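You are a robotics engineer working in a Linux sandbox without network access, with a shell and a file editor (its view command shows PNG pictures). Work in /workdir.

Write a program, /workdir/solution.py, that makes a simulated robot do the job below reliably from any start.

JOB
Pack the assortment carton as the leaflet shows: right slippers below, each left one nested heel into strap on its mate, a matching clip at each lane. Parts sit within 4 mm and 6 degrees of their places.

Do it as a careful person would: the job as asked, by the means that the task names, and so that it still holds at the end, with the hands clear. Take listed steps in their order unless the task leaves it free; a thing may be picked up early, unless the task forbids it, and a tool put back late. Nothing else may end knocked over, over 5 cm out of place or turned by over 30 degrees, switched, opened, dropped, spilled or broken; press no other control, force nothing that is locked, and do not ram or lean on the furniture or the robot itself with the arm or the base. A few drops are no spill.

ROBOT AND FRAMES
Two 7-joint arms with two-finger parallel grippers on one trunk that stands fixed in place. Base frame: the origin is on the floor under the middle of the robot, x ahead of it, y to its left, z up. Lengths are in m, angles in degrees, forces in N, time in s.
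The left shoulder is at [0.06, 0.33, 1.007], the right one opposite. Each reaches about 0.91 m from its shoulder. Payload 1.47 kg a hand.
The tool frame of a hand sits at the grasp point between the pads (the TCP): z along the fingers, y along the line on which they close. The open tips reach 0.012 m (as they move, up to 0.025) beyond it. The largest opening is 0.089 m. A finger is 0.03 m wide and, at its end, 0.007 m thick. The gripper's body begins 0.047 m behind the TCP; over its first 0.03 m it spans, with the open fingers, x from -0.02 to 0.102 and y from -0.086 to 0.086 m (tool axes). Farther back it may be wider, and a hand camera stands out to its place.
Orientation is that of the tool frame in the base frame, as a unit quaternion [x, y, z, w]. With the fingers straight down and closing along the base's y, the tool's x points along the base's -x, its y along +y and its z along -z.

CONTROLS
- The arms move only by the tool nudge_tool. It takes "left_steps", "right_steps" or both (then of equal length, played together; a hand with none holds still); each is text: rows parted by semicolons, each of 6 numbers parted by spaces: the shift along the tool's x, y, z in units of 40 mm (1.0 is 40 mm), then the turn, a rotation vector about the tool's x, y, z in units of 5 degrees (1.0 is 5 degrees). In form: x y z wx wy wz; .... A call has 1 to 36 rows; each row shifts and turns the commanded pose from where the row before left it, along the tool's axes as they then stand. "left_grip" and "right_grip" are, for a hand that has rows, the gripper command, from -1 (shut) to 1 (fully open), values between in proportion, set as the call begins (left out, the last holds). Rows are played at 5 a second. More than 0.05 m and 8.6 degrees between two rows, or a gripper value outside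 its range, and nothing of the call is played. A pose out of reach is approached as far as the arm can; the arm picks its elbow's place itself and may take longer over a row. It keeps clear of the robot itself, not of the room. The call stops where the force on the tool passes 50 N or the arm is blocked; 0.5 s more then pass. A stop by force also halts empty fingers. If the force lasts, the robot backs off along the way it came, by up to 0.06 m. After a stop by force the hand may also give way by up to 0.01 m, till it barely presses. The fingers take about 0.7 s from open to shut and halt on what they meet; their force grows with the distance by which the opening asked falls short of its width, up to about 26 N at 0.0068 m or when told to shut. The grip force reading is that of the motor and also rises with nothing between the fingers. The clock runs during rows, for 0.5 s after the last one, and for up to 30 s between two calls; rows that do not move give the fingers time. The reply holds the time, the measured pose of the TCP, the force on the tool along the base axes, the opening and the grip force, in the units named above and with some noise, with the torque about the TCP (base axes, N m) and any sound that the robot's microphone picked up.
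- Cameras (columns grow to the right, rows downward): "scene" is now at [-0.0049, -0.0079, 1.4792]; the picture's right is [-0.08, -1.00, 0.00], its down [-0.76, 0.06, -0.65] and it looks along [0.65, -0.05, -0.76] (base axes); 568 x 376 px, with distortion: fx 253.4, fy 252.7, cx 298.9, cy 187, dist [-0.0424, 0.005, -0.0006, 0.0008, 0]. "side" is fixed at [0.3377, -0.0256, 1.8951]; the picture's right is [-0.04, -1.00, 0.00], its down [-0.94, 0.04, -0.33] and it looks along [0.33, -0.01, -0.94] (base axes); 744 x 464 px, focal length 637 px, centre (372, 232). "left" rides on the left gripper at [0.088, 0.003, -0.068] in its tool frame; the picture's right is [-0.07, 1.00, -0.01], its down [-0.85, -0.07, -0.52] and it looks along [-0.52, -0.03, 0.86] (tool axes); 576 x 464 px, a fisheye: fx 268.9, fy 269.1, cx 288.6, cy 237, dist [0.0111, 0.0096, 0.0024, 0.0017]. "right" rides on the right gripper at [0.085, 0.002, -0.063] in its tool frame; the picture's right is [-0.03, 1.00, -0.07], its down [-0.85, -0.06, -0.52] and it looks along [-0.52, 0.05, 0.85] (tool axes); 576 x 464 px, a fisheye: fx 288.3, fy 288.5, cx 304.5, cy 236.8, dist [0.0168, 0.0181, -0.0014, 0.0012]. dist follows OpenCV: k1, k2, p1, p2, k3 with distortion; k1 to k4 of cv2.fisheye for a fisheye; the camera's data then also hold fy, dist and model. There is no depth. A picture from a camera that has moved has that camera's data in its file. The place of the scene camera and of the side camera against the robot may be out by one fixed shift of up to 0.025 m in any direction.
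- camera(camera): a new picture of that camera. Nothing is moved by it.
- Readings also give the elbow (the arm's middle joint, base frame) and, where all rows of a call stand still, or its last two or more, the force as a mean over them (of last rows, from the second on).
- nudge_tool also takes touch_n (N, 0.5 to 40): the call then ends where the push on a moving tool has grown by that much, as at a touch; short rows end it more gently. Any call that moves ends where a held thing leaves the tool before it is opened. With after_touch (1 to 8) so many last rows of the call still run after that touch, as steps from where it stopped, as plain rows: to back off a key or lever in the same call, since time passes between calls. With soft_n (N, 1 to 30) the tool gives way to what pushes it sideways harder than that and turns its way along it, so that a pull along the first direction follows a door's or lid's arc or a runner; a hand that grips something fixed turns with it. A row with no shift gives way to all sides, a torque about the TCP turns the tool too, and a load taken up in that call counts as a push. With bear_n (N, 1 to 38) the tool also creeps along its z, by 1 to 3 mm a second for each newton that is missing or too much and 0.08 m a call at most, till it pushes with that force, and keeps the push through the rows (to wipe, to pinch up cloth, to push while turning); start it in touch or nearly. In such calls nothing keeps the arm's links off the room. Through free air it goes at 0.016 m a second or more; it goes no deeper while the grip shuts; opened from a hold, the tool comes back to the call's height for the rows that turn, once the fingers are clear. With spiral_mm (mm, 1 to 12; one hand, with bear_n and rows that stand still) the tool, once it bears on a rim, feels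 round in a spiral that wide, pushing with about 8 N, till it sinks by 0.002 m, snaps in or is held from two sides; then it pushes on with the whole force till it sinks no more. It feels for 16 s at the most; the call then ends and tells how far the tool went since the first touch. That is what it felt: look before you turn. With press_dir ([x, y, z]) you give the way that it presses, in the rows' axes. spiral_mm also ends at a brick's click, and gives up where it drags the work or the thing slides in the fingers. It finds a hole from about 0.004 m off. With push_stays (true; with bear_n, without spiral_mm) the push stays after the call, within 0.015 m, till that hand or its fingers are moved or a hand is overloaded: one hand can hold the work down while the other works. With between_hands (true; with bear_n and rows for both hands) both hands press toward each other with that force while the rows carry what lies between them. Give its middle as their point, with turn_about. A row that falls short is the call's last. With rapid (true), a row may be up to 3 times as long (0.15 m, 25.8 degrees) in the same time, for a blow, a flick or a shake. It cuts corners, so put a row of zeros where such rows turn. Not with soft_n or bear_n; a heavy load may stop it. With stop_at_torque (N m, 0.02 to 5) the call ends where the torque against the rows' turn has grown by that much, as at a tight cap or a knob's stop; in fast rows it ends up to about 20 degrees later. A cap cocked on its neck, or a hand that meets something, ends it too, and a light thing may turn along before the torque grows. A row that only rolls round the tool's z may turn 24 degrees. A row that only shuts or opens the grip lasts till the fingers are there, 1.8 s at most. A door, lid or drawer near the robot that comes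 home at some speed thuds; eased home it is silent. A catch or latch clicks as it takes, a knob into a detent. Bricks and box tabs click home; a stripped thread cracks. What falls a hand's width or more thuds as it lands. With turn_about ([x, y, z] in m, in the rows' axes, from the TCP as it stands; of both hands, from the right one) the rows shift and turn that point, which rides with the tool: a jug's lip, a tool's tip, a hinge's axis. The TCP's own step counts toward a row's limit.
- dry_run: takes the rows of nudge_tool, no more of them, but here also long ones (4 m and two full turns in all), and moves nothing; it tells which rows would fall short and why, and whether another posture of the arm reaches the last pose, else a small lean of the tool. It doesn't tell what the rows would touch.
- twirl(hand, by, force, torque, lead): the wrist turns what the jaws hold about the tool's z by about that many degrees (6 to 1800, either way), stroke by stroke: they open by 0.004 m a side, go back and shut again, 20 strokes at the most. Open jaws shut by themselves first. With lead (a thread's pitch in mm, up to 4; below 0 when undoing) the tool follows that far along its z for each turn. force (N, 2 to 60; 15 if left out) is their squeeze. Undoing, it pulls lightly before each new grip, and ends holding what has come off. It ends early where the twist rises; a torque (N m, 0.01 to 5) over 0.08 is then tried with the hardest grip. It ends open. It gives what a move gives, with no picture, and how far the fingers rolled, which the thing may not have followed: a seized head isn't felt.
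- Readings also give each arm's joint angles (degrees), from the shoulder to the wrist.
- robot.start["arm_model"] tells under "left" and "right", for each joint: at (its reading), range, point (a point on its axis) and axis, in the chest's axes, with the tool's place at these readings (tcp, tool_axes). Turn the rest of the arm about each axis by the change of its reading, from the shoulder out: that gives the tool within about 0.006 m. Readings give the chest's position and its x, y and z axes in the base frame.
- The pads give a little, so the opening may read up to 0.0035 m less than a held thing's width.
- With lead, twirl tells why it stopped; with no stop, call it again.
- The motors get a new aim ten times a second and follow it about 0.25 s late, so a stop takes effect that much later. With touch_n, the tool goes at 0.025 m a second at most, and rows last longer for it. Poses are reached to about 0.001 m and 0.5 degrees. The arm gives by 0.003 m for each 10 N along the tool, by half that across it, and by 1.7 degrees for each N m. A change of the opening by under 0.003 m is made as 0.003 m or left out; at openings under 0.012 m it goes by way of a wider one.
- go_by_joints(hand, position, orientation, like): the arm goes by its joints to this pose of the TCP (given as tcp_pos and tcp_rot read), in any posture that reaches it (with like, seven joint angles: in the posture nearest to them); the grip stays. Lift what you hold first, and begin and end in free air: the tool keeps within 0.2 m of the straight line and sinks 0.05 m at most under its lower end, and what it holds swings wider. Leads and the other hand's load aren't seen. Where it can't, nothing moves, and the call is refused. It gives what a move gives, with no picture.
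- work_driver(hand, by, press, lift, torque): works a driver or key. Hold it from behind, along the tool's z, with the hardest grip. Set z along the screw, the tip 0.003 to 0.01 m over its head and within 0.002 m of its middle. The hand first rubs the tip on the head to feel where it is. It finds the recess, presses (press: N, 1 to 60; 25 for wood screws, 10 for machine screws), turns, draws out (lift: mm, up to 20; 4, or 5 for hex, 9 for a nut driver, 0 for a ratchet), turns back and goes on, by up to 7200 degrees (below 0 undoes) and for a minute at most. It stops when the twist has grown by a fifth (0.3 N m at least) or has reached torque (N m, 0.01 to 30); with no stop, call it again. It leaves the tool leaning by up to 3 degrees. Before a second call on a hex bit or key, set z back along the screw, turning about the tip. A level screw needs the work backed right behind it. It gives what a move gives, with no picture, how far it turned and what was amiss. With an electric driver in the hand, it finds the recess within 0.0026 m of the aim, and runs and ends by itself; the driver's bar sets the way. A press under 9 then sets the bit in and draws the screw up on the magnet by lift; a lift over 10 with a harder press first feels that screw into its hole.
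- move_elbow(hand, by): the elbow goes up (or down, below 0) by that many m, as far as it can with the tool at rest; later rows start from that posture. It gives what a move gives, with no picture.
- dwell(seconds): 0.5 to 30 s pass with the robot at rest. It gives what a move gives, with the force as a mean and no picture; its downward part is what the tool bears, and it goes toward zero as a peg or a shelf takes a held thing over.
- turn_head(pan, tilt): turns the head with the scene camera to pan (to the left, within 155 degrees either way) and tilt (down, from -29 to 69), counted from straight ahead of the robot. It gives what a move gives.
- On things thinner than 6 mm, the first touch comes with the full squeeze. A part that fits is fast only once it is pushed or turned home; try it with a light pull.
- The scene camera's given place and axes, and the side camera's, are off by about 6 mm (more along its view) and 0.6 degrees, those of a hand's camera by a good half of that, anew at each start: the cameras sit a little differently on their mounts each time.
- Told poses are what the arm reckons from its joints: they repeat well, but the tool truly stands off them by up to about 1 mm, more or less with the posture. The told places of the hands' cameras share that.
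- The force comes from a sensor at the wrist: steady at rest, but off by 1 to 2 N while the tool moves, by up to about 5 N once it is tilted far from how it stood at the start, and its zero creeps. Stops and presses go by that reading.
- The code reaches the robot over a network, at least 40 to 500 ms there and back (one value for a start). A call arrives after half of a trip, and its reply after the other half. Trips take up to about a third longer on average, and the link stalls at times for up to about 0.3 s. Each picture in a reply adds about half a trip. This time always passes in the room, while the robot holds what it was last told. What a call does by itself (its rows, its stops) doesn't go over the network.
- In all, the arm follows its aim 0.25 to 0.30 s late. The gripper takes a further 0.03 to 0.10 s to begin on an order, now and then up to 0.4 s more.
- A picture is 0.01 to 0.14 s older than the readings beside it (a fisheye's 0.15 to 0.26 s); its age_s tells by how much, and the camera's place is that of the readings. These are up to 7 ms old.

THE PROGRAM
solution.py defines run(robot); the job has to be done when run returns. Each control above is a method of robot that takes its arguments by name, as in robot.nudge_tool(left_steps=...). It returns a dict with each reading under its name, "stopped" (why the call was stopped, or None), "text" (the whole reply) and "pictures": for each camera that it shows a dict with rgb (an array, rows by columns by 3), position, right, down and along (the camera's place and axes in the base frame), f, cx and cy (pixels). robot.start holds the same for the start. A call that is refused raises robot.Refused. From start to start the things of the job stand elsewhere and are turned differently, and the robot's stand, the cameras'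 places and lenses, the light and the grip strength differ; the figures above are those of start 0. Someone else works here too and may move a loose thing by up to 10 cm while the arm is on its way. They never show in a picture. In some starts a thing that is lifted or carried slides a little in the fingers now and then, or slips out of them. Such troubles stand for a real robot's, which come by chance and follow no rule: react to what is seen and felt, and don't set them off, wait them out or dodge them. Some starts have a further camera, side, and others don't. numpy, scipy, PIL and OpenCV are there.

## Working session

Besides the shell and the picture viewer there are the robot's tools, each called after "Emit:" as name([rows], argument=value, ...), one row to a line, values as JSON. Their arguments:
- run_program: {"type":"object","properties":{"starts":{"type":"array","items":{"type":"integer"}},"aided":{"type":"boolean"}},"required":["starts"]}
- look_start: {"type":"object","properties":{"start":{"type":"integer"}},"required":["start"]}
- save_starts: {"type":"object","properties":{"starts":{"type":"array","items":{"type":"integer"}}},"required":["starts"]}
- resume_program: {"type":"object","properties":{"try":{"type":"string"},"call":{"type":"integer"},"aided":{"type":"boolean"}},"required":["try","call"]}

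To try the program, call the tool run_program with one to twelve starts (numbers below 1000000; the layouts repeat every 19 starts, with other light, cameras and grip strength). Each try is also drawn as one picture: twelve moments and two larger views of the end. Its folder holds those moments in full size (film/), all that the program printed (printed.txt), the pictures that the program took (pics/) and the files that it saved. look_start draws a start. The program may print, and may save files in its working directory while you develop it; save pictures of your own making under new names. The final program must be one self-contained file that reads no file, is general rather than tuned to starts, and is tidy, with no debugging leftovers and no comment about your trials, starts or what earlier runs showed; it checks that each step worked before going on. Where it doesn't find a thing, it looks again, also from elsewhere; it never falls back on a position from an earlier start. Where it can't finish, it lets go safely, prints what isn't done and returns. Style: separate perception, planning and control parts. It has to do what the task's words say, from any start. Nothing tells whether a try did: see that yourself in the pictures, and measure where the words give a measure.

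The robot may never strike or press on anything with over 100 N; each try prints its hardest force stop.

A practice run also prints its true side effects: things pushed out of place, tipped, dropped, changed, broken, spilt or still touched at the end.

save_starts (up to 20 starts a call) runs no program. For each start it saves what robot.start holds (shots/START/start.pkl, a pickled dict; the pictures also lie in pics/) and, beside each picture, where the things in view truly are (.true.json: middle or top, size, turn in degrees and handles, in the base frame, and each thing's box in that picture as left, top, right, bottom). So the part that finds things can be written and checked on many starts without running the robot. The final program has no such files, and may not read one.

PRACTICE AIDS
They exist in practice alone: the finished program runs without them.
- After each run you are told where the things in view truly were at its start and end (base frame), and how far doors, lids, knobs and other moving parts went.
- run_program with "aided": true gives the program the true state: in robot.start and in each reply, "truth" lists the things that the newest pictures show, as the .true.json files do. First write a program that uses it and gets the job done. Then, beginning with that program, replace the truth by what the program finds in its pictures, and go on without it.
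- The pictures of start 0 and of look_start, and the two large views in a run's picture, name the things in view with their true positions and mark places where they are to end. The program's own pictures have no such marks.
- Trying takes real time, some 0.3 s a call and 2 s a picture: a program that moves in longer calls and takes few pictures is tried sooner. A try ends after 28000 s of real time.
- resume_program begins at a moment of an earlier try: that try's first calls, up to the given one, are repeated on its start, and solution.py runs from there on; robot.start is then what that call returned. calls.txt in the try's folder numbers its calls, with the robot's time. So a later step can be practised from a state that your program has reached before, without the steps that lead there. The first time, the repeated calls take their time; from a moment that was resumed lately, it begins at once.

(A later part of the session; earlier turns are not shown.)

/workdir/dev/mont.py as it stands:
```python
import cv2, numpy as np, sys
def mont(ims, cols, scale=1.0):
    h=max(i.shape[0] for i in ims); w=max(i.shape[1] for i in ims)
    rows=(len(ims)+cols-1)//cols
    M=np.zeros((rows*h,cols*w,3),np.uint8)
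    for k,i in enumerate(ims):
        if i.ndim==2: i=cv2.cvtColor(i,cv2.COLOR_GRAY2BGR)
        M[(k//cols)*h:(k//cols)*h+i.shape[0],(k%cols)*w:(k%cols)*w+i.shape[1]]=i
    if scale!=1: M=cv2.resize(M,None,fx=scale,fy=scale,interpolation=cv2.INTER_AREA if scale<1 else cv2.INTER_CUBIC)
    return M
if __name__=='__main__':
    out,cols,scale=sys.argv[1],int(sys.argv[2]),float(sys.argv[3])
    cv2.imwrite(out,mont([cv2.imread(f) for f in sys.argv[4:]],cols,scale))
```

```bash
cd /workdir && ./sm && grep -h "found\|offset" runs/037*/log.txt; grep -n "inspect\|present\|== far" runs/037_start145/log.txt | cut -c1-160 | head -50
```

```text
# 145 1450|3618 FAIL 1.31 real 3580s slides 3 | 746 L4 fingers did not find p; 1434 C1 MISS | BAD piece d5.3 a0.9; divider d4.5 a0.9; right-white d5.0 a0.9 (3)
# 158 646|1384 OK 0.63 real 1397s slides 5 | 289 R3 MISS; 407 L1 part slipped out of fi; 499 L3 TEXT; 644 I MISS 
20|33 found [701.4 40.4 742.6] 3.13 0.9937 0.93
33|61 found [699. 39.6 747.8] 2.61 0.9833 0.74
41|89 offset [-0. 0. -0.3] 0.93
49|109 offset [1.7 0.9 -2.6] 0.70
21|33 found [675. -129.2 732.8] -9.81 1.0081 0.91
35|63 found [675.4 -129.9 733.6] -9.53 1.0099 0.89
43|90 offset [0.2 -0.2 -0.5] 0.90
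50|109 offset [-0.1 0.4 -0.8] 0.89
28:71|151 == far end piece
37:91|205 == far end piece
421:790|1773 == inspect
423:794|1780 present divider 0.76
429:799|1791 present piece 0.29
430:799|1791 present piece 0.55
431:799|1791 present divider 0.37
432:799|1791 present divider 0.41
525:948|2144 == inspect
527:952|2150 present divider 0.72
535:957|2162 present piece 0.28
536:957|2162 present piece 0.57
537:957|2162 present divider 0.36
538:957|2162 present divider 0.44
828:1397|3508 == inspect
830:1401|3514 present divider 0.79
838:1407|3528 present piece 0.32
839:1407|3528 present piece 0.51
840:1407|3528 present divider 0.38
841:1407|3528 present divider 0.39
868:1438|3593 == inspect
870:1442|3599 present divider 0.79
878:1448|3612 present piece 0.23
880:1448|3612 present piece 0.54
881:1448|3612 present divider 0.38
882:1448|3612 present divider 0.45
```

```bash
cd /workdir && cat src/25_fit.py src/20_view.py
```

```text
def freedom(shift=(0, 0, 0), turns=(0, 0, 0), percent=0, mount_shift=0, mount_turn=0):
    """The spreads of what a fit may change. The last is the blur that widens light faces."""
    return np.r_[shift, turns, percent, [mount_shift] * 3, [mount_turn] * 3, 0.2]


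ON_LEVEL = freedom((20, 20, 0.1), (0, 0, 10))
ANY_POSE = freedom((20, 20, 10), (10, 10, 10))
SAGGING = freedom((1, 1, 1), (3, 0, 1))
ANY_SIZE = freedom((20, 20, 20), (0, 0, 10), 5)
WITH_MOUNT = freedom((20, 20, 20), (0, 0, 10), 5, 4, 0.6)
MOUNT_AND_OFFSET = freedom((3, 3, 0), mount_shift=4, mount_turn=0.6)


def nearest_edges(view, points, directions, lit, reach):
    """Looks across each projected edge point for the best edge within `reach` pixels.

    Returns the normals in the picture, the edges' offsets along them and the edges' strengths (0 to 1).
    """
    pixels = view.project(points)
    along = unit(view.project(points + directions) - pixels)
    normals = along[:, ::-1] * (1, -1)
    offsets = np.arange(-reach - 1, reach + 1.1, 0.5)
    lines = pixels[:, None] + offsets[:, None] * normals[:, None]
    colours = sample(view.image, np.stack([lines + k * along[:, None] for k in (-1, 0, 1)]), cv2.INTER_CUBIC).mean(0)
    change = colours[:, 2:] - colours[:, :-2]
    hue_change = change - change.mean(-1, keepdims=True)
    slope = np.where(lit[:, None], change @ vec(1.6, 0.6, -0.8), np.linalg.norm(change + 1.5 * hue_change, axis=-1))
    slope /= 1 + colours.mean((1, 2))[:, None] / 100
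    before, here, after, offsets = slope[:, :-2], slope[:, 1:-1], slope[:, 2:], offsets[2:-2]
    peaks = np.where((here > before) & (here >= after), np.maximum(here, 0), 0)
    peaks *= sample(view.weight, lines[:, 2:-2])[..., 0] ** 2
    best = np.arange(len(points)), np.argmax(peaks * np.exp(-0.7 * (offsets / reach) ** 2), axis=1)
    fraction = (before[best] - after[best]) / np.minimum(before[best] - 2 * here[best] + after[best], -1e-6)
    return normals, offsets[best[1]] + 0.25 * np.clip(fraction, -1, 1), peaks[best] ** 2 / (peaks[best] ** 2 + 16)


def edge_evidence(thing, view, screens, reach):
    points, directions, lit = thing.edges(view.pose.p)
    seen = view.shows(points, screens)
    if seen.sum() < 5:
        return None
    return (points[seen], lit[seen]) + nearest_edges(view, points[seen], directions[seen], lit[seen], reach)


def match_of(thing, views, screens=()):
    """The share of the thing's visible edges that the pictures confirm."""
    votes = [np.zeros(10)]
    for view in views:
        evidence = edge_evidence(thing, view, screens, 3)
        if evidence:
            points, _, _, offsets, strengths = evidence
            tolerance = np.hypot(0.6, 0.5 * view.focal[0] / np.linalg.norm(points - view.pose.p, axis=1))
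            votes.append(strengths * np.exp(-0.5 * (offsets / tolerance) ** 2))
    return np.concatenate(votes).mean()


def fit(thing, views, spread, screens=(), reaches=(6, 4, 3, 2, 2), axes=np.eye(3)):
    """Moves the thing along and about the axes until its edges lie on those of the pictures.

    Returns the thing and the views; these have changed if the spread lets the camera's mount change.
    """
    free = np.flatnonzero(spread)
    total = np.zeros(len(free))
    thing, views = copy.copy(thing), [copy.copy(view) for view in views]
    for reach in reaches:
        rows, errors, weights = [], [], []
        pivot = thing.middle
        for view in views:
            evidence = edge_evidence(thing, view, screens, reach)
            if not evidence:
                continue
            points, lit, normals, offsets, strengths = evidence
            gain = ((view.project(points + 0.1 * np.eye(3)[:, None]) - view.project(points)) * normals).sum(-1).T * 10
            rows.append(np.c_[gain @ axes, np.radians(np.cross(points - pivot, gain)) @ axes,
                              ((points - pivot) * gain).sum(1) / 100, -gain @ view.pose.R,
                              -np.radians(np.cross(points - view.pose.p, gain)) @ view.pose.R, lit][:, free])
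            errors.append(offsets)
            weights.append(strengths)
        if not rows:
            break
        rows, errors, weights = np.concatenate(rows), np.concatenate(errors), np.concatenate(weights)
        step = np.zeros(len(free))
        for width in reach * vec(0.8, 0.5, 0.3, 0.2, 0.2):
            weighted = rows.T * weights / (1 + ((errors - rows @ step) / width) ** 2) ** 2
            step = np.linalg.solve(weighted @ rows + np.diag(spread[free] ** -2.0),
                                   weighted @ errors - total / spread[free] ** 2)
        total[:-1] += step[:-1]
        change = np.zeros(len(spread))
        change[free] = step
        thing.pose = thing.pose.shifted((thing.pose.p - pivot) * change[6] / 100)
        thing.pose = thing.pose.turned(axes @ change[3:6], pivot).shifted(axes @ change[:3])
        thing.scale *= 1 + change[6] / 100
        for view in views:
            view.pose = view.pose @ Pose(change[7:10], turn(change[10:13]))
    thing.match = match_of(thing, views, screens)
    return thing, views


def stencil(cells, directions, size, lit=False):
    """Two grids that, laid over two layers of a chart, tell how well it shows edges at these cells."""
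    dx, dy = unit(directions[:, :2]).T
    near = np.floor(cells[:, :2]).astype(int) + np.array(list(itertools.product((0, 1), repeat=2)))[:, None]
    shares = (1 - abs(near - cells[:, :2])).prod(-1) / len(cells)
    index = (near % size @ (size, 1)).ravel()
    return np.float32([np.bincount(index, (shares * weights).ravel(), size ** 2).reshape(size, size)
                       for weights in ((-dy, dx) if lit else (dy ** 2 - dx ** 2, -2 * dx * dy))])


class Chart:
    """A level grid over a stretch of the table, on which the pictures' edges are laid over each other."""

    def __init__(self, views, low, high, height, cell):
        self.low, self.cell, self.height = vec(*low), cell, height
        x, y = np.meshgrid(*(np.arange(a, b, cell) for a, b in zip(low, high)), indexing='ij')
        points = np.stack([x, y, np.full_like(x, height)], -1)
        edges, count = 0, 0.3
        for view in views:
            seen = cv2.resize(view.shows(points[::4, ::4]).astype(np.float32), x.shape[::-1])[..., None] > 0.99
            pixels = view.project(points)
            picture = cv2.GaussianBlur(sample(view.image, pixels), (0, 0), 0.6)
            grey = picture.mean(-1, keepdims=True)
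            gx, gy = np.gradient(picture + 1.5 * (picture - grey), axis=(0, 1)) / (1 + grey / 100)
            lines = np.dstack([(gx ** 2 - gy ** 2).sum(-1), 2 * (gx * gy).sum(-1)])
            lines /= (gx ** 2 + gy ** 2).sum(-1, keepdims=True) + 80
            light = np.dstack([gx[..., 0], gy[..., 0]])
            light /= np.sqrt((light ** 2).sum(-1, keepdims=True) + 30)
            edges = edges + seen * sample(view.weight, pixels) * np.dstack([lines, light])
            count = count + seen
        self.edges = (edges / count).astype(np.float32)

    def search(self, shape, scale, count, blur, yaws=None):
        """The places where the shape's plan fits best."""
        points, directions = shape.plan
        radius = np.linalg.norm(points[:, :2], axis=1).max() * scale
        if yaws is None:
            yaws = np.arange(0, shape.period, min(10, np.degrees(1.6 * max(blur, self.cell) / radius)))
        layers = cv2.split(cv2.GaussianBlur(self.edges, (0, 0), blur / self.cell))[2 * shape.lit:][:2]
        half = int(radius / self.cell) + 2
        best, best_yaw = np.full(layers[0].shape, -1, np.float32), np.zeros(layers[0].shape)
        for yaw in yaws:
            R = turn(Z * yaw)
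            kernels = stencil(points @ R.T * scale / self.cell + half, directions @ R.T, 2 * half + 1, shape.lit)
            score = sum(cv2.filter2D(layer, -1, kernel, borderType=cv2.BORDER_CONSTANT)
                        for layer, kernel in zip(layers, kernels))
            best_yaw[score > best] = yaw
            best = np.maximum(best, score)
        peaks = np.argwhere((best == cv2.dilate(best, np.ones((7, 7)))) & (best > 0.05))
        peaks = peaks[np.argsort(-best[tuple(peaks.T)])[:count]]
        return [Thing(shape, Pose(np.r_[self.low + peak * self.cell, self.height - points[0, 2] * scale],
                                  yaw=best_yaw[tuple(peak)]), scale, best[tuple(peak)]) for peak in peaks]


def ranked(things):
    return sorted(things, key=lambda thing: -thing.match)


def best_of(things):
    return ranked(things)[0]


def find_carton(views):
    """The carton, of unknown size and at an unknown height, and the error in the mount of the views' camera."""
    guesses = []
    for rim in np.arange(770, 845, 8):
        chart = Chart(views, (420, -380), (1000, 330), rim, 3.0)
        for scale in (0.94, 0.97, 1.0, 1.03, 1.06):
            guesses += chart.search(plain_block(CARTON_SIZE), scale, 2, 3.0, np.arange(-16, 17, 2))
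    fits = []
    for guess in ranked(guesses)[:8]:
        carton, _ = fit(Thing(CARTON, guess.pose, guess.scale), views, ANY_SIZE, reaches=(6, 5))
        fits.append(fit(carton, views, WITH_MOUNT, reaches=(5, 4, 3, 3, 2, 2)))
    carton, views = max(fits, key=lambda found: found[0].match)
    return carton, views[0].told.inverse @ views[0].pose


def agreed_carton(sightings):
    """The mean of the cartons that sets of views show. A set counts less the more its views disagree."""
    figures, weights = [], []
    for carton, views in sightings:
        rims = [fit(carton, [view], ON_LEVEL, reaches=(3, 2, 2))[0].pose(corners(CARTON_SIZE)) for view in views]
        figures.append(np.r_[carton.pose.p, carton.pose.yaw, carton.scale])
        weights.append(1 / (0.05 + np.var(rims, axis=0).sum(-1).mean()))
    *point, yaw, scale = np.average(figures, 0, weights)
    return Thing(CARTON, Pose(point, yaw=yaw), scale)


# ======================================================================================================
# Perception
# ======================================================================================================

SURE, SEEN, FAINT = 0.6, 0.45, 0.33  # the least matches at which a thing counts as surely, well and possibly seen
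PRINT_SHIFT = vec(-0.03, 0.04)       # the tint of a thing against that of its print on the leaflet's warm paper


def sample(image, pixels, how=cv2.INTER_LINEAR):
    grid = pixels.astype(np.float32).reshape(-1, pixels.shape[-2], 2)
    return cv2.remap(image, grid, None, how, borderMode=cv2.BORDER_REPLICATE).reshape(*pixels.shape[:-1], -1)


def tints(colours):
    """Colours without their brightness: the logarithms of red and of blue against green."""
    logs = np.log(colours + 4)
    return logs[..., ::2] - logs[..., 1:2]


def main_tint(colours):
    """The median tint of those colours that are not overexposed, or else of the darkest ones."""
    peaks = colours.max(-1)
    return np.median(tints(colours[peaks <= max(243, np.percentile(peaks, 3))]), axis=0)


class View:
    """One picture of a hand's fisheye camera, with the pose and opening of the hand that took it."""

    def __init__(self, picture, hand, opening):
        axes = np.array([picture['right'], picture['down'], picture['along']], float).T
        self.told = Pose(1000 * vec(*picture['position']), Rotation.from_matrix(axes).as_matrix())
        self.pose, self.hand, self.opening = self.told, hand, opening
        self.cast = np.zeros(2)
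        self.focal = vec(picture['f'], picture['fy'])
        self.centre = vec(picture['cx'], picture['cy']) - 0.5
        self.lens = np.r_[picture['dist'][3::-1], 1.0]
        self.image = cv2.GaussianBlur(np.asarray(picture['rgb'], np.float32), (0, 0), 0.6)
        self.weight = np.ones(self.image.shape[:2], np.float32)

    def singling_out(self, tint, others):
        """The view with little weight on edges that lie away from this tint or belong to the other things."""
        view = copy.copy(self)
        miss = np.linalg.norm(tints(self.image) - self.cast - tint, axis=-1)
        alike = cv2.erode(np.exp(-(miss / 0.2) ** 4).astype(np.float32), np.ones((3, 3)))
        explained = np.zeros_like(alike)
        for thing in others:
            for pixel in self.project(thing.outline(self.pose.p)).round().astype(int):
                cv2.circle(explained, tuple(pixel.tolist()), 3, 0.8, -1)
        view.weight = cv2.dilate(alike, np.ones((11, 11))) * (1 - explained)
        return view

    def corrected(self, mount_error):
        view = copy.copy(self)
        view.pose = self.told @ mount_error
        return view

    def project(self, points):
        q = (points - self.pose.p) @ self.pose.R
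        radius = np.hypot(q[..., 0], q[..., 1]) + 1e-9
        angle = np.arctan2(radius, q[..., 2])
        return q[..., :2] * (angle * np.polyval(self.lens, angle ** 2) / radius)[..., None] * self.focal + self.centre

    def shows(self, points, screens=()):
        """Whether each point is in the picture, hidden neither by the hand nor by one of the boxes."""
        pixels = self.project(points)
        size = vec(*self.image.shape[1::-1])
        seen = np.all((pixels > 6) & (pixels < size - 7), -1) & (np.linalg.norm(pixels - size / 2, axis=-1) < 300)
        for box in hand_boxes(self.hand, self.opening) + list(screens):
            seen &= ~box.hides(self.pose.p, points, 1.0)
        return seen


def hand_boxes(hand, opening):
    """Fingers, knuckles, links and palm of a hand."""
    tip, inner = finger_reach(opening), opening / 2
    boxes = [Box(hand, (-32, -54, -130), (32, 54, -45))]
    for side in (Pose(), Pose(yaw=180)):
        boxes += [Box(hand @ side, (-15, inner, tip - 42), (15, inner + 7, tip)),
                  Box(hand @ side, (-8, inner, tip - 42), (8, inner + 13, tip - 5)),
                  Box(hand @ side, (-17, inner, tip - 54), (17, inner + 19, tip - 36)),
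                  Box(hand @ side, (-17, 0, -50), (17, inner + 46, tip - 50))]
    return boxes
```

```bash
cd /workdir && cat src/30_find.py
```

```text
def overlap(a, b):
    """Whether two things would stand in each other."""
    return any(box.distance(a.spine).min() < min(a.shape.size) / 4 + 2 for box in b.boxes())


def slid_into_place(thing, views, screens):
    """A long thin thing matches nearly as well when it is off along its length, so all such places are tried."""
    places = [thing.moved(thing.pose @ Pose(X * by)) for by in range(-100, 101, 8)]
    places.sort(key=lambda place: -match_of(place, views, screens))
    return best_of(fit(place, views, ON_LEVEL, screens)[0] for place in [thing] + places[:2])


def find_things(shapes, views, low, high, floors, scale, others, tries):
    """Things of these shapes that stand upright on one of the floor heights between `low` and `high`, best first."""
    shape, guesses, fits = shapes[0], [], []
    cell = 1.5 if shape is CLIP else 2.0 if shape.lit else 3.0
    margin = shape.size.max() * 0.55
    screens = [box for thing in others for box in thing.boxes()]
    for floor in floors:
        chart = Chart(views, vec(*low) - margin, vec(*high) + margin, floor + shape.plan[0][0, 2] * scale, cell)
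        guesses += chart.search(shape, scale, 12 * tries, cell * 0.8)
    kept = []
    for guess in ranked(guesses):
        if len(kept) < tries and not any(overlap(guess, thing) for thing in others + kept):
            kept.append(guess)
    for guess in kept:
        poses = [Pose(np.r_[guess.pose.p[:2], floor], yaw=guess.pose.yaw + yaw)
                 for yaw in range(0, shape.period, 180) for floor in floors]
        thing = best_of(fit(Thing(kind, pose, scale), views, ON_LEVEL, screens)[0] for kind in shapes for pose in poses)
        fits.append(slid_into_place(thing, views, screens) if shape is DIVIDER and thing.match > 0.3 else thing)
    found = []
    for thing in ranked(fits):
        if not any(overlap(thing, other) for other in others + found):
            found.append(thing)
    return found


def attitudes(shape, step):
    """Rotations that lay the shape in all ways, so finely that none of its points jumps by more than the step."""
    long = np.argmax(shape.size)
    swing = min(22.5, np.degrees(2 * step / shape.size[long]))
    period = 360 if shape in SLIPPERS else 180
    steepest = 20 if shape.lit else 90
    for pitch in np.linspace(-steepest, steepest, 2 * round(steepest / swing / 1.3) + 1):
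        for yaw in np.linspace(0, period, int(period * cos(pitch) / swing) + 1, endpoint=False):
            for roll in np.arange(0, period, 22.5):
                yield turn(Z * yaw) @ turn((Y, X)[long] * pitch) @ turn((X, Y)[long] * roll)


def guesses_in_any_pose(shape, scale, views, spot, floor):
    """Poses of all kinds, round the spot and up to a carton's height over the floor, that fit the views' edges."""
    cell, size = (1.6, 160) if shape is CLIP else (3.6, 144 if shape.lit else 108)
    low = spot[:2] - cell * size / 2
    levels = floor + np.arange(4, 125, 5.5 * cell)
    charts = np.array([[cv2.split(cv2.GaussianBlur(Chart([view], low, low + cell * (size - 0.5), level, cell).edges,
                                                   (0, 0), 1.0))[:2] for view in views] for level in levels])
    spectra, guesses = fft.rfft2(charts), []
    for R in attitudes(shape, 4.4 * cell):
        centred = Pose(R=R) @ Pose(-Z * shape.size[2] * scale / 2)
        gaps = levels - floor + Thing(shape, centred, scale).lowest
        possible = np.flatnonzero((gaps > -3 * cell) & (gaps < CARTON_SIZE[2] + 3 * cell))
        middle, kernels = np.r_[spot[:2], np.clip(spot[2], *levels[possible[[0, -1]]])], []
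        for eye in (view.pose.p - middle for view in views):
            points, directions, _ = Thing(shape, centred, scale).edges(eye)
            rays = np.array([points, points + directions]) - eye
            here, ahead = eye - rays * eye[2] / rays[..., 2:]
            kernels.append(stencil(-here / cell, ahead - here, size))
        scores = fft.irfft2((spectra[possible] * fft.rfft2(np.array(kernels))).sum((1, 2)))
        level, *peak = np.unravel_index(np.argmax(scores), scores.shape)
        middle = np.r_[low + cell * vec(*peak), levels[possible][level]]
        guesses.append(Thing(shape, centred.shifted(middle), scale, scores.max()))
    return guesses


def distinct(things, count, distance=15, angle=25):
    """The best of the things, leaving out those that lie nearly like a better one."""
    kept = []
    for thing in ranked(things):
        if len(kept) < count and all(np.linalg.norm(thing.middle - other.middle) > distance
                                     or angle_of(thing.pose.R.T @ other.pose.R) > angle for other in kept):
            kept.append(thing)
    return kept


def find_in_any_pose(shape, scale, views, spot, floor):
    """The likeliest poses of a thing that may lie anyhow near the spot."""
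    def fitted(thing):
        return fit(thing, views, ANY_POSE, reaches=(18, 15, 12, 9, 6, 4, 3, 2))[0]
    found = []
    for thing in distinct(map(fitted, distinct(guesses_in_any_pose(shape, scale, views, spot, floor), 40)), 4):
        swings = np.minimum(20, 2000 / np.sqrt((shape.size ** 2).sum() - shape.size ** 2))
        for swing in np.concatenate([np.diag(swings) * share for share in (1, -1, 0.5, -0.5)]):
            thing = best_of([thing, fitted(thing.moved(thing.pose.turned(thing.pose.R @ swing, thing.middle)))])
        found.append(thing)
    return found


def slot_evidence(clip, views, screens):
    """Above zero if a clip's narrow faces show its slot where it should be, below zero if it is rolled over.

    An end face shows where the slot ends; the underside shows the slot as a stripe.
    """
    (x, _, z), evidence = CLIP_SIZE / 2, 0
    for view, up, side in itertools.product(views, (-1, 1), (-1, 0, 1)):
        if side:
            normal, probes = side * X, [[(side * x, y, z + up * level) for y in (-1, 0, 1)] for level in (5, 1.5, 6)]
        else:
            normal, probes = -up * Z, [[(along, y, z - up * z) for along in (-8, 0, 8)] for y in (-3, 0, 3)]
        points = clip.pose(vec(*probes) * clip.scale)
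        facing = clip.pose.R @ normal @ unit(view.pose.p - clip.middle)
        if facing > 0.35 and view.shows(points, screens).all():
            light = np.log(sample(view.image, view.project(points)).mean((1, 2)) + 4)
            evidence += up * facing * abs(light @ (-0.5, 1, -0.5))
    note('  slot %.2f' % evidence)  #dev
    return evidence


def groove_evidence(piece, views, screens):
    """Above zero if an end piece's grooves show dark in the face that should have them, below zero if in the other."""
    evidence = 0
    for view in views:
        facing = piece.facing(view.pose.p)
        probes = [(k * LANE_PITCH, np.sign(facing) * END_PIECE_SIZE[1] / 2, z) for k in (-1, 0, 1) for z in range(8, 40, 5)]
        points = piece.pose(np.array([probes, probes + 12 * X]) * piece.scale)
        shown = view.shows(points, screens).all(0)
        if abs(facing) > 0.3 and shown.sum() > 3:
            groove, plain = np.log(sample(view.image, view.project(points[:, shown])).mean((1, 2)) + 4)
            evidence += facing * (groove + 0.12 - plain)
    return evidence


def chamfer_evidence(divider, view, screens):
    """Above zero if a close view of a divider's end shows the lower corner cut off, below zero if the upper one."""
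    divider, _ = fit(divider, [view], ON_LEVEL, screens)
    end, face, _ = np.sign(divider.pose.inverse(view.pose.p))
    evidence = 0
    for level, inward in ((0, 1), (1, -1)):
        corner = DIVIDER_SIZE * (end / 2, face / 2, level)
        points = np.array([divider.at(*corner + depth * vec(-end, 0, inward)) for depth in (0.7, 3.5, -1)])
        tip, inside, outside = sample(view.image, view.project(points))
        vote = np.linalg.norm(tip - inside) - np.linalg.norm(tip - outside)
        note('  chamfer', level, '%.1f' % (inward * vote), view.shows(points, screens).all())  #dev
        evidence += inward * vote * view.shows(points, screens).all()
    return evidence


def tint_of(thing, views, screens=()):
    """The thing's tint, or None if no view shows it. A clip's top glares, so its faces are looked at if they show."""
    span = 0.2 if thing.shape is CLIP else vec(0.3, 0.42)
    shares = span * np.array(list(itertools.product(np.linspace(-1, 1, 15), repeat=2)))
    height = {CARTON: FLOOR, CLIP: CLIP_SIZE[2]}.get(thing.shape, FOOTBED)
    tops, faces = [], []
    for view in views:
        patches, facing = [(tops, np.insert(shares * thing.shape.size[:2], 2, height, 1))], thing.facing(view.pose.p)
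        if thing.shape is CLIP and abs(facing) > 0.2:
            patches.append((faces, np.insert(1.6 * shares + (0, 0.5), 1, np.sign(facing) / 2, 1) * CLIP_SIZE))
        for found, patch in patches:
            points = thing.pose(patch * thing.scale)
            shown = view.shows(points, screens)
            if shown.mean() > 0.3:
                found.append(sample(view.image, view.project(points[shown])))
    return main_tint(np.concatenate(faces or tops)) - views[0].cast if faces or tops else None


def likely_lanes(misses):
    """For each lane, whether a thing whose tint misses those of the lanes by so much may belong to it."""
    return misses < min(0.28, misses.min() + 0.12)


def read_leaflet(view):
    """Finds the leaflet's picture of the packed carton from above.

    Returns the lanes' tints from left to right and the rays to the picture's corners, or None.
    """
    u, v = np.meshgrid(np.linspace(-1.2, 1.2, 720), np.linspace(-0.9, 0.9, 540))
    rays = np.dstack([u, v, np.ones_like(u)]) @ view.pose.R.T
    picture = sample(view.image, view.project(view.pose.p + rays))
    light = picture.min(-1)
    best, best_contrast = None, 0.25
    for share in (0.85, 0.7, 0.55):
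        ink = cv2.morphologyEx((light < share * np.percentile(light, 92)).astype(np.uint8), cv2.MORPH_OPEN,
                               np.ones((5, 5)))
        for contour in cv2.findContours(ink, cv2.RETR_LIST, cv2.CHAIN_APPROX_SIMPLE)[0]:
            quad = np.float32([contour[np.argmax(contour[:, 0] @ way), 0]
                               for way in ((-1, -1), (1, -1), (1, 1), (-1, 1))])
            area = cv2.contourArea(quad)
            if area < 1500 or abs(cv2.contourArea(contour) / area - 1) > 0.12:
                continue
            warp = cv2.getPerspectiveTransform(quad, np.float32([(0, 0), (100, 0), (100, 100), (0, 100)]))
            panel = cv2.warpPerspective(picture, warp, (100, 100))
            lanes = np.stack([panel[:, middle - 4:middle + 4] for middle in (13, 38, 62, 87)])
            profile = np.log(lanes.mean((2, 3)) + 4)
            straps = np.maximum(profile[:, 23:31].mean(1), profile[:, 69:77].mean(1))
            contrast = (profile[:, 40:60].mean(1) - straps).min()
            hues = np.array([main_tint(lane[40:60]) for lane in lanes]) - view.cast
            varied = min(np.linalg.norm(a - b) for a, b in itertools.combinations(hues, 2)) > 0.08
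            if varied and contrast > best_contrast:
                best, best_contrast = (hues, unit(rays[tuple(quad.astype(int).T[::-1])])), contrast
    return best


def leaflet_box(eyes, corner_rays):
    """The room that the leaflet takes up, from where its lower right picture is seen to be."""
    across = np.eye(3) - np.einsum('vci,vcj->vcij', corner_rays, corner_rays)
    a, b, c, d = np.linalg.solve(across.sum(0), np.einsum('vcij,vj->ci', across, eyes)[..., None])[..., 0]
    right = unit((b + c - a - d) * (1, 1, 0))
    normal = unit(np.cross(right, a + b - c - d))
    pose = Pose((a + b + c + d) / 4, np.c_[right, np.cross(normal, right), normal])
    return Box(pose, (-390, -75, -12), (68, 270, 2))


def refit(thing, views, screens, radius):
    """Fits a thing that may have shifted by about the radius on its level."""
    fits = [fit(thing.moved(thing.pose.shifted(by)), views, ON_LEVEL, screens)[0] for by in around(radius)]
    return max(fits, key=lambda found: found.match - 0.004 * np.linalg.norm(found.middle - thing.middle))


def unlevelled(thing, views, screens):
    """The thing with its height and tilt set free, if they then change and it matches clearly better."""
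    free, _ = fit(thing, views, ANY_POSE, screens, (10, 8, 6, 4, 3, 2, 2))
    changed = abs(free.middle - thing.middle)[2] > 3.5 or angle_of(free.pose.R.T @ thing.pose.R) > 4
    return free if changed and free.match > thing.match + (0.2 if thing.shape.lit else 0.07) else thing


def fit_held(thing, view, width):
    """The slipper in the fingers, where it is seen to be. It sags there, and is squeezed below its width."""
    hand, share = thing.pose.inverse @ view.hand, min(1, view.opening / width)
    shapes = [thing.shape.squashed(share + more, hand(Z * 8) / thing.scale, hand.R[:, 1]) for more in (0, -0.02, 0.03)]
    sagged = best_of(fit(Thing(shape, thing.pose, thing.scale), [view], SAGGING, (), (12, 8, 6, 4, 3, 2),
                         thing.pose.R)[0] for shape in shapes)
    slid = unlevelled(sagged, [view], ())
    found = thing.moved(slid.pose)
    if slid is sagged:
        change = thing.pose.inverse @ sagged.pose
        if abs(change.p[0]) < 3 and abs(change.yaw) < 3:
            found.pose = thing.pose @ Pose(change.p * Z, turn(X * bearing(change.R[1:, 1])))
    found.match = slid.match
    return found


def around(radius):
    return [vec(0, 0, 0)] + [radius * toward(angle) for angle in range(0, 360, 60) if radius]


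class Bench:
    """What is known of the carton, the leaflet and the parts."""

    def __init__(self, carton):
        self.carton, self.scale, self.table = carton, carton.scale, carton.pose.p[2]
        self.parts, self.leaflet, self.lane_tints = [], None, None
        self.missing = []  # parts that have to be found anew, each where it was last known to be
        self.spots = []    # where the table has borne parts
        self.blocked = []  # poses at which a hand has failed
        x, y, _ = CARTON_SIZE / 2
        self.fixtures = [carton.box(*np.sort(vec(inner, (x + 15, y + 15, 14)) * (i, j, 1), axis=0))
                         for inner in ((x - 28, y, 0), (x, y - 28, 0))
                         for i, j in itertools.product((-1, 1), repeat=2)]  # the corner brackets; later the rack too

    def boxes(self, *but):
        return [box for thing in [self.carton] + self.parts if thing not in but for box in thing.boxes()]

    def walls(self, *but):
        """The boxes of all that is made of card."""
        return self.boxes(*but, *(part for part in self.parts if not part.shape.lit))

    def local(self, point):
        """The point in the carton's frame, in the measures of a set of scale 1."""
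        return self.carton.pose.inverse(point) / self.scale

    def area_of(self, thing):
        """0 in the carton, 1 to its left, -1 to its right."""
        where = self.local(thing.pose.p)[:2]
        return 0 if np.all(abs(where) < CARTON_SIZE[:2] / 2 + 4) else int(np.sign(where[1]))

    def on_table(self, point):
        """Whether the table is known to go on under this point."""
        return np.linalg.norm((self.spots - point)[:, :2], axis=1).min() < 100 and self.local(point)[0] > -165

    def take_leaflet(self, views):
        """Takes the lanes' colours from the leaflet, if two views agree on them. Things are paler than their print."""
        reads = [(view.pose.p,) + read for view, read in zip(views, map(read_leaflet, views)) if read]
        for (eye_a, tints_a, rays_a), (eye_b, tints_b, rays_b) in itertools.combinations(reads, 2):
            if abs(tints_a - tints_b).max() < 0.08:
                printed = (tints_a + tints_b) / 2
                self.lane_tints = 0.75 * printed + 0.25 * printed.mean(0) + PRINT_SHIFT
                self.leaflet = leaflet_box(np.array([eye_a, eye_b]), np.array([rays_a, rays_b]))
                return True
        return False

    def colour_misses(self, thing, views, screens):
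        """How far the thing's tint is from that of each lane."""
        tint = tint_of(thing, views, screens)
        return np.ones(4) if tint is None else np.linalg.norm(self.lane_tints - tint, axis=1)

    def of_other_colour(self, part, views):
        misses = self.colour_misses(part, views, self.boxes(part))
        return misses[part.lane] > misses.min() + 0.12

    def sorted_out(self, misses):
        """Of things with these misses in colour, the likeliest ones that make up a set, each given its lane."""
        kept = []
        for shape, count in ((END_PIECE, 2), (DIVIDER, 3), (RIGHT_SLIPPER, 4), (LEFT_SLIPPER, 4), (CLIP, 4)):
            things = [thing for thing in misses if thing.shape is shape]
            gains = np.array([(thing.match + (not self.area_of(thing)) - 5 * misses[thing] ** 2)
                              * likely_lanes(misses[thing]) for thing in things]).reshape(-1, 4)[:, :count]
            for index, lane in zip(*linear_sum_assignment(gains, maximize=True)):
                if gains[index, lane] > 0:
                    things[index].lane = None if shape.lit else int(lane)
                    kept.append(things[index])
        return kept

    def take_stock(self, views, area, low, high):
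        """Replaces what is known of the parts in an area beside the carton by what the views show."""
        found = {part: vec(*(part.lane not in (None, lane) for lane in range(4)))
                 for part in self.parts if self.area_of(part) != area}
        for shapes, floors, tries in (((END_PIECE,), [0], 4), ((DIVIDER,), [0, RACK_FLOOR], 5), (SLIPPERS, [0], 8),
                                      ((CLIP,), [0], 10)):
            others = [self.carton, *found]
            screens = [box for thing in others for box in thing.boxes()]
            floors = self.table + self.scale * vec(*floors)
            for thing in find_things(shapes, views, low, high, floors, self.scale, others, tries):
                misses = np.zeros(4) if thing.shape.lit else self.colour_misses(thing, views, screens)
                beside = abs(self.local(thing.pose.p)[1]) > CARTON_SIZE[1] / 2 + 4 or not thing.shape.lit
                if (self.area_of(thing) == area and beside and thing.match > SEEN and any(likely_lanes(misses))
                        and not self.in_fixture(thing)):
                    thing.match = (thing.match + match_of(thing, views)) / 2  # what is mostly hidden counts less
                    found[thing] = misses
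        self.parts = self.sorted_out(found)
        for part in self.parts:
            if self.area_of(part) == area:
                self.spots += [np.r_[point[:2], self.table] for point in part.spine[10::20]]
                if part.shape is DIVIDER and part.lowest > self.table + RACK_FLOOR / 2:
                    self.fixtures.append(part.box((-85, -13.5, -RACK_FLOOR), (85, 13.5, 15)))

    def track_carton(self, views, radius=0):
        """Follows the carton, which has some play between its brackets, with all that is in it."""
        inside = [thing for thing in self.parts if self.area_of(thing) == 0]
        carton = refit(self.carton, views, self.boxes(self.carton), radius)
        note('carton', '%.2f' % carton.match, carton.pose.p - self.carton.pose.p, '%.2f' % (carton.pose.yaw - self.carton.pose.yaw))  #dev
        if carton.match > SEEN and np.linalg.norm(carton.pose.p - self.carton.pose.p) < 2 * radius + 3:
            for thing in inside:
                thing.pose = carton.pose @ self.carton.pose.inverse @ thing.pose
            self.carton.pose = carton.pose

    def track(self, part, views, radius=3):
        """Follows a part that should be about where it was. Returns whether it was found there."""
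        screens, thin = self.boxes(part), part.shape is DIVIDER
        found = refit(part, views, screens, 0 if thin and not self.area_of(part) else radius)
        if thin and self.area_of(part):
            found = slid_into_place(found, views, screens)
        if len(views) > 1 and not thin:
            found = unlevelled(found, views, screens)
        note('track', name(part), '%.2f' % found.match, (found.middle - part.middle) @ part.pose.R, 't%.0f' % found.pose.tilt, versus(found, *views[::-1]))  #dev
        if found.match < self.least_match(found):
            return False
        part.pose, part.match = found.pose, found.match
        return True

    def review(self, fallen, views):
        """Follows the parts on the table that a fallen part may have struck."""
        for part in self.parts[:]:
            if self.area_of(part) and part.box().distance(fallen.spine).min() < 60 and not self.track(part, views):
                self.mislay(part)

    def least_match(self, thing):
        """In the carton, card shows only faintly, and much looks like a clip."""
        return SEEN if self.area_of(thing) or thing.shape in SLIPPERS else FAINT if thing.shape.lit else SURE

    def in_fixture(self, thing):
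        """Whether what looks like a clip is a part of a bracket or of the rack."""
        core = 0.4 * thing.middle + 0.6 * thing.pose(corners(thing.shape.size) * self.scale)
        return thing.shape is CLIP and any(box.distance(core).min() < -1 for box in self.fixtures)

    def has_room(self, thing):
        """Whether the thing would be above the table and in front of the leaflet, and is none of the known things."""
        spine, solids = thing.spine, self.carton.boxes() + [part.boxes()[0] for part in self.parts]
        return (spine[:, 2].min() > self.table - 5 and not self.leaflet.hides(self.carton.at(0, 0, 300), thing.middle, 8)
                and all(box.distance(spine).min() > 1 for box in solids) and not self.in_fixture(thing)
                and all(part.box().distance(spine).max() > 5 for part in self.parts if part.shape is thing.shape))

    def candidates(self, guess, views, radius):
        """Where a missing part may be, in any pose, within the radius of the place that is guessed."""
        shape, spot = guess.shape, guess.middle
        alike = [thing for thing in [self.carton] + self.parts if thing.lane == guess.lane]
        singled = [view.singling_out(0 if shape.lit else self.lane_tints[guess.lane], alike) for view in views]
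        found = find_in_any_pose(shape, self.scale, singled, spot, self.table) + [refit(guess, views, self.boxes(), 3)]
        if shape not in SLIPPERS:
            floors = self.table + self.scale * vec(0, RACK_FLOOR if shape.lit else CLIP_SEAT)
            found += find_things((shape,), views, spot[:2] - 130, spot[:2] + 130, floors, self.scale,
                                 alike * shape.lit, 4)
        for thing in found:
            thing.lane = guess.lane
            if shape is END_PIECE and thing.pose.tilt > 15 and thing.pose.R[:, 0] @ guess.pose.R[:, 0] < 0:
                thing.pose = thing.rolled_over(Y).pose  # it looks alike end for end, but a fall doesn't turn it so
            if shape is DIVIDER and thing.pose.tilt > 90:
                thing.pose = thing.rolled_over(X).pose
        note('cands', name(guess), *['\n %.2f %s t%.0f%s %s' % (t.match, self.local(t.middle).round(), t.pose.tilt, ' X'[not self.has_room(t)], versus(t, *views)) for t in distinct(found, 3)])  #dev
        return ranked(thing for thing in found if thing.match > FAINT and self.has_room(thing)
                      and np.linalg.norm((thing.middle - spot)[:2]) < radius)

    def settled(self, thing, views):
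        """The thing fitted freely, or flat on what bears it if it is nearly so."""
        thing, _ = fit(thing, views, ANY_POSE, self.boxes(), (4, 3, 2, 2))
        up = max(thing.pose.R.T[2:] if thing.shape in SLIPPERS else np.r_[thing.pose.R.T, -thing.pose.R.T], key=Z.dot)
        level = thing.moved(thing.pose.turned(np.degrees(np.cross(up, Z)), thing.middle))
        floors = [0, RACK_FLOOR * (thing.shape is DIVIDER)] if self.area_of(thing) else [FLOOR]
        floors += [CLIP_SEAT] * (thing.shape is CLIP)
        miss = min(self.scale * vec(*floors) + self.table - level.lowest, key=abs)
        if arccos(up[2]) > 5 or abs(miss) > 3.5:
            return thing
        level, _ = fit(level.moved(level.pose.shifted(Z * miss)), views, ON_LEVEL, self.boxes())
        return level if level.match > thing.match - 0.12 else thing

    def confirmed(self, thing, views):
        """The thing as it is seen to lie, or None if it doesn't stand this closer test."""
        screens = self.boxes()
        thing = self.settled(thing, views)
        if thing.shape is CLIP or thing.shape is END_PIECE and thing.pose.tilt > 15:
            evidence = (slot_evidence if thing.shape is CLIP else groove_evidence)(thing, views, screens)
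            if evidence < 0 and self.has_room(thing.rolled_over(X)):
                thing = self.settled(thing.rolled_over(X), views)
        elif thing.shape in SLIPPERS:
            mate = Thing(SLIPPERS[thing.shape is RIGHT_SLIPPER], thing.pose, self.scale)
            if self.settled(mate, views).match > thing.match + 0.05:
                return None
        note('confirm', name(thing), '%.2f' % thing.match, self.local(thing.middle).round(), thing.pose.R[2].round(2), 'y%.0f' % thing.pose.yaw, versus(thing, *views), thing.shape.lit or (100 * self.colour_misses(thing, views, screens)).round())  #dev
        coloured = thing.shape.lit or likely_lanes(self.colour_misses(thing, views, screens))[thing.lane]
        return thing if coloured and thing.match > (SURE if thing.shape is CLIP else self.least_match(thing)) else None

    def mislay(self, part):
        if part in self.parts:
            self.parts.remove(part)
            self.missing.append(part)
```

```bash
cd /workdir && cat dev/show.py | head -40; sed -n 28,75p runs/037_start145/log.txt | cut -c1-170; grep -c "==" runs/037_start145/log.txt; grep "==" runs/037_start145/log.txt | cut -d' ' -f2- | sort | uniq -c | sort -rn | head -8
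```

```text
"""python dev/show.py 024_start107 141 143 [k=scale] : views by call number with the known things drawn"""
import sys; sys.path.insert(0,'/workdir/dev')
from data import *
run=sys.argv[1]; V=views_of(run); ims=[]; opt=dict(a.split('=') for a in sys.argv[2:] if '=' in a)
for n in (int(a) for a in sys.argv[2:] if '=' not in a):
    n=max(k for k in V if k<=n); v=V[n]; im=bgr(v)
    if opt.get('d'):
        b=bench_of(run,n)
        for t in b.parts: draw(im,v,t,screens=b.boxes(t))
    cv2.putText(im,str(n),(5,20),0,0.6,(0,255,255),2); ims.append(im)
save(ims,int(opt.get('c',2)),float(opt.get('k',1)))
71|151 == far end piece
71|151 carry right put_end_piece lean 0 w15 gcost 0 cost 34 [-40. 0. 4.] -65 t0
74|168 track piece 0.92 [-0.3 -0.2 -0. ] t0 T[-0.4 1.1 0.2] y1.0 t0
77|176 grip w14.9/28 [12. 46. 2. 80. -2. 54. 10.] twist -9 slack 79
80|182 load piece w14.9/27 assumed T[-1.4 -0.1 0.6] y0.5 t1 own t0
80|182 carton 0.92 [-0.3 -0.3 0. ] -0.03
91|205 carton 0.93 [0.1 0.4 -0.1] -0.16
91|205 track piece 0.76 [-0.7 0.3 -0.1] t0 T[-0.9 -0.6 0.4] y0.8 t0
91|205 at [-168.8 0.7 -0.1] -0.7
91|205 == far end piece
102|242 felt [-0.5 2.7 -1. ] [-0.2 -0. -0.1] 1 True F [-0.2 -0.7 -0.1]
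108|252 carton 0.73 [2.5 -0.1 -0.1] 0.26
108|252 track piece 0.52 [1.2 0.2 -0. ] t0 T[-2.9 -1.7 0.4] y0.9 t0
108|252 at [0.2 -1.2 -0. ] -0.0
108|252 == near end piece
108|252 carry right put_end_piece lean 0 w15 gcost 0 cost 15 [-55. 0. 4.] 65 t0
112|261 track piece 0.92 [0. 0.1 -0. ] t0 T[-0.8 0.5 0.1] y0.1 t0
115|269 grip w14.9/28 [20. 55. -17. 66. 17. 61. 1.] twist -9 slack 47
118|275 load piece w14.9/28 assumed T[-0. 0.3 0.1] y0.6 t0 own t0
118|275 carton 0.67 [-0.6 -1.2 0.1] -0.20
129|298 carton 0.92 [-0.5 -0.2 -0. ] 0.16
129|298 track piece 0.80 [-0.6 -1. -0.1] t0 T[0.6 0. 0.4] y0.4 t0
129|298 at [75.1 -0.6 -0.1] -0.6
129|298 == near end piece
140|325 carton 0.75 [-3. 0.1 0. ] -0.22
140|325 track piece 0.68 [0.4 0. -0. ] t0 T[-0.9 0.5 0.3] y1.1 t0
140|325 at [-0. 0.4 -0. ] 0.0
140|325 == right divider
142|329 unwound [0.3 -0.3 0.3] [-20. 12. -1. 99. 0. 70. -1.]
142|329 carry left put_divider lean 15 w3 gcost 5 cost 5 [0. -73. 4.] 0 t0
144|331 track divider 0.92 [1.3 0.6 -0. ] t0 T[-0.8 0.5 -0.3] y0.5 t0
147|339 grip w2.7/25 [19. 29. -8. 112. 3. 25. 9.] twist 10 slack 182
150|345 load divider w2.7/25 assumed T[-0.6 0.3 -0.2] y0.3 t0 own t0
150|345 carton 0.89 [1. 1.6 0. ] 0.32
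153|353 felt [1.1 0.5 -4.5] [-0. 0.1 -0.3] 0 False F [-2.3 0.3 7.4]
159|361 carton 0.64 [-0.2 -1.8 -0.1] -0.18
159|361 track divider 0.48 [0.3 0.9 -0. ] t0 T[-0.5 1.1 0.9] y1.0 t0
159|361 at [0.3 0.9 -0. ] -0.0
159|361 == middle divider
159|361 carry left put_divider lean 15 w3 gcost 5 cost 5 [0. 0. 4.] 180 t0
161|364 track divider 0.85 [-0.8 -1.7 -0. ] t0 T[0.4 0. -0.3] y0.6 t0
164|372 grip w2.7/25 [18. 28. -10. 113. 6. 24. 4.] twist 7 slack 187
167|378 load divider w2.7/25 assumed T[0.4 -1.3 -0. ] y0.3 t0 own t0
167|378 carton 0.87 [-0.3 1.1 0.1] 0.15
170|386 felt [1.7 0.4 -4. ] [0.2 0.3 -0. ] 0 False F [0.7 -0.2 5.8]
176|395 carton 0.69 [-0.2 0.1 0. ] -0.19
176|395 track divider 0.50 [-2.7 0.1 -0. ] t0 T[2.6 -1. 0.8] y0.2 t0
176|395 at [2.8 -0.1 -0. ] -0.2
65
     11 == right slipper of lane 2
     10 == right slipper of lane 4
      8 == left slipper of lane 4
      7 == left slipper of lane 2
      6 == clip of lane 1
      4 == inspect
      3 == right slipper of lane 1
      2 == right slipper of lane 3
```

```bash
cd /workdir && python dev/show.py 037_start145 17 29 31 158 k=0.9 && cat dev/data.py | head -80
```

```text
import sys,pickle,glob,json; sys.path.insert(0,'/workdir/dev')
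from mont import mont
for f in sorted(glob.glob('/workdir/src/*.py')): exec(compile(open(f).read(),f,'exec'))
from lay import things
np.set_printoptions(suppress=True,linewidth=200,precision=2)
STARTS=[2,11,18,1,12,14,17]
def data(n):
    D=pickle.load(open(f'/workdir/runs/012_start{n}/data.pkl','rb'))
    return {k:[View(p,Pose(a,b),w) for p,a,b,w in v] for k,v in D.items()}
def bgr(v,g=0.8): return np.ascontiguousarray((255*(np.clip(v.image,0,255)[...,::-1]/255)**g).astype(np.uint8))
def save(ims,cols,scale=1,name='a'): cv2.imwrite(f'/workdir/v/{name}.png',mont(ims,cols,scale))
def draw(im,v,t,col=(0,0,255),screens=(),k=1):
    P,_,_=t.shape.edges(t.pose.inverse(v.pose.p)/t.scale); P=t.pose(P*t.scale); P=P[v.shows(P,screens)]
    for q in v.project(P): cv2.circle(im,tuple((((q+.5)*k-.5)*16).astype(int)),8,col,-1,cv2.LINE_AA,4)
def rv(R): return Rotation.from_matrix(R).as_rotvec(degrees=True)
def cal(n):
    C=pickle.load(open('/workdir/dev/cal.pkl','rb')); D=data(n)
    return {s:Thing(CARTON,Pose(*C[n,s][:2]),C[n,s][2]) for s in ('left','right') if (n,s) in C},{k:[v.corrected(Pose(*C[n,k[0]][3:])) for v in V] for k,V in D.items() if (n,k[0]) in C}
def crop(v,ts,c=None,r=150,k=2,screens=(),g=.8):
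    im=cv2.resize(bgr(v,g),None,fx=k,fy=k,interpolation=cv2.INTER_CUBIC)
    for t in ts: draw(im,v,t,k=k,screens=screens)
    q=v.project(ts[0].at(0,0,ts[0].shape.size[2]*.7) if c is None else c)*k
    return cv2.getRectSubPix(im,(int(2*r*k),int(2*r*k)),tuple(np.round(q)+.5))
NAMES={END_PIECE:'piece',DIVIDER:'divider',RIGHT_SLIPPER:'right-foot',LEFT_SLIPPER:'left-foot',CLIP:'clip'}
def judge(f,T):
    key='slipper' if 'foot' in NAMES[f.shape] else NAMES[f.shape]; c=f.at(0,0,f.shape.size[2]/2)
    t=min([t for t in T if key in t['name']],key=lambda t:np.linalg.norm(vec(*t['centre'])*1e3-c),default=None)
    if t is None or np.linalg.norm(vec(*t['centre'])*1e3-c)>25: return None,'?%.2f(%d,%d)'%(f.match,c[0],c[1])
    e=(c-vec(*t['centre'])*1e3)@f.pose.R
    return t,'%.2f[%.1f %.1f %.1f|%.1f]%s'%(f.match,*e,wrap(f.pose.yaw-t['yaw'],f.shape.period),'' if NAMES[f.shape] in t['name'] else 'FOOT')
exec(open('/workdir/dev/spy.py').read().replace("open('log.txt', 'w')","sys.stdout"))

class Lazy(dict):
    def __getitem__(s,k):
        n,p,a,b,w,c,d,cast,truth,load=dict.__getitem__(s,k); p=dict(p)
        p['rgb']=cv2.imdecode(p['rgb'],1); v=View(p,Pose(a,b),w); v.cast,v.truth,v.number,v.load=cast,truth,n,load and thaw_thing(load); return v.corrected(Pose(c,d))
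    def truth(s,k): return dict.__getitem__(s,k)[8] or []
def views_of(run):
    f=open(glob.glob(f'/workdir/runs/{run}/views.pkl')[0],'rb'); V=Lazy()
    while True:
        try: r=pickle.load(f)
        except Exception: return V
        V[r[0]]=r
def quiet():
    global note
    note=lambda *a:None
def bench_of(run,n):
    S=pickle.load(open(f'/workdir/runs/{run}/state.pkl','rb'))['snaps']; S=S[max(k for k in S if k<=n)]
    b=Bench(thaw_thing(S['carton'])); b.parts=[thaw_thing(f) for f in S['parts']]; b.lane_tints=S['tints'] if run>'026' else .75*S['tints']+.25*S['tints'].mean(0)+PRINT_SHIFT; p,R,lo,hi=S['leaflet']; b.leaflet=Box(Pose(p,R),lo,hi); thaw_more(b,S); return b
```

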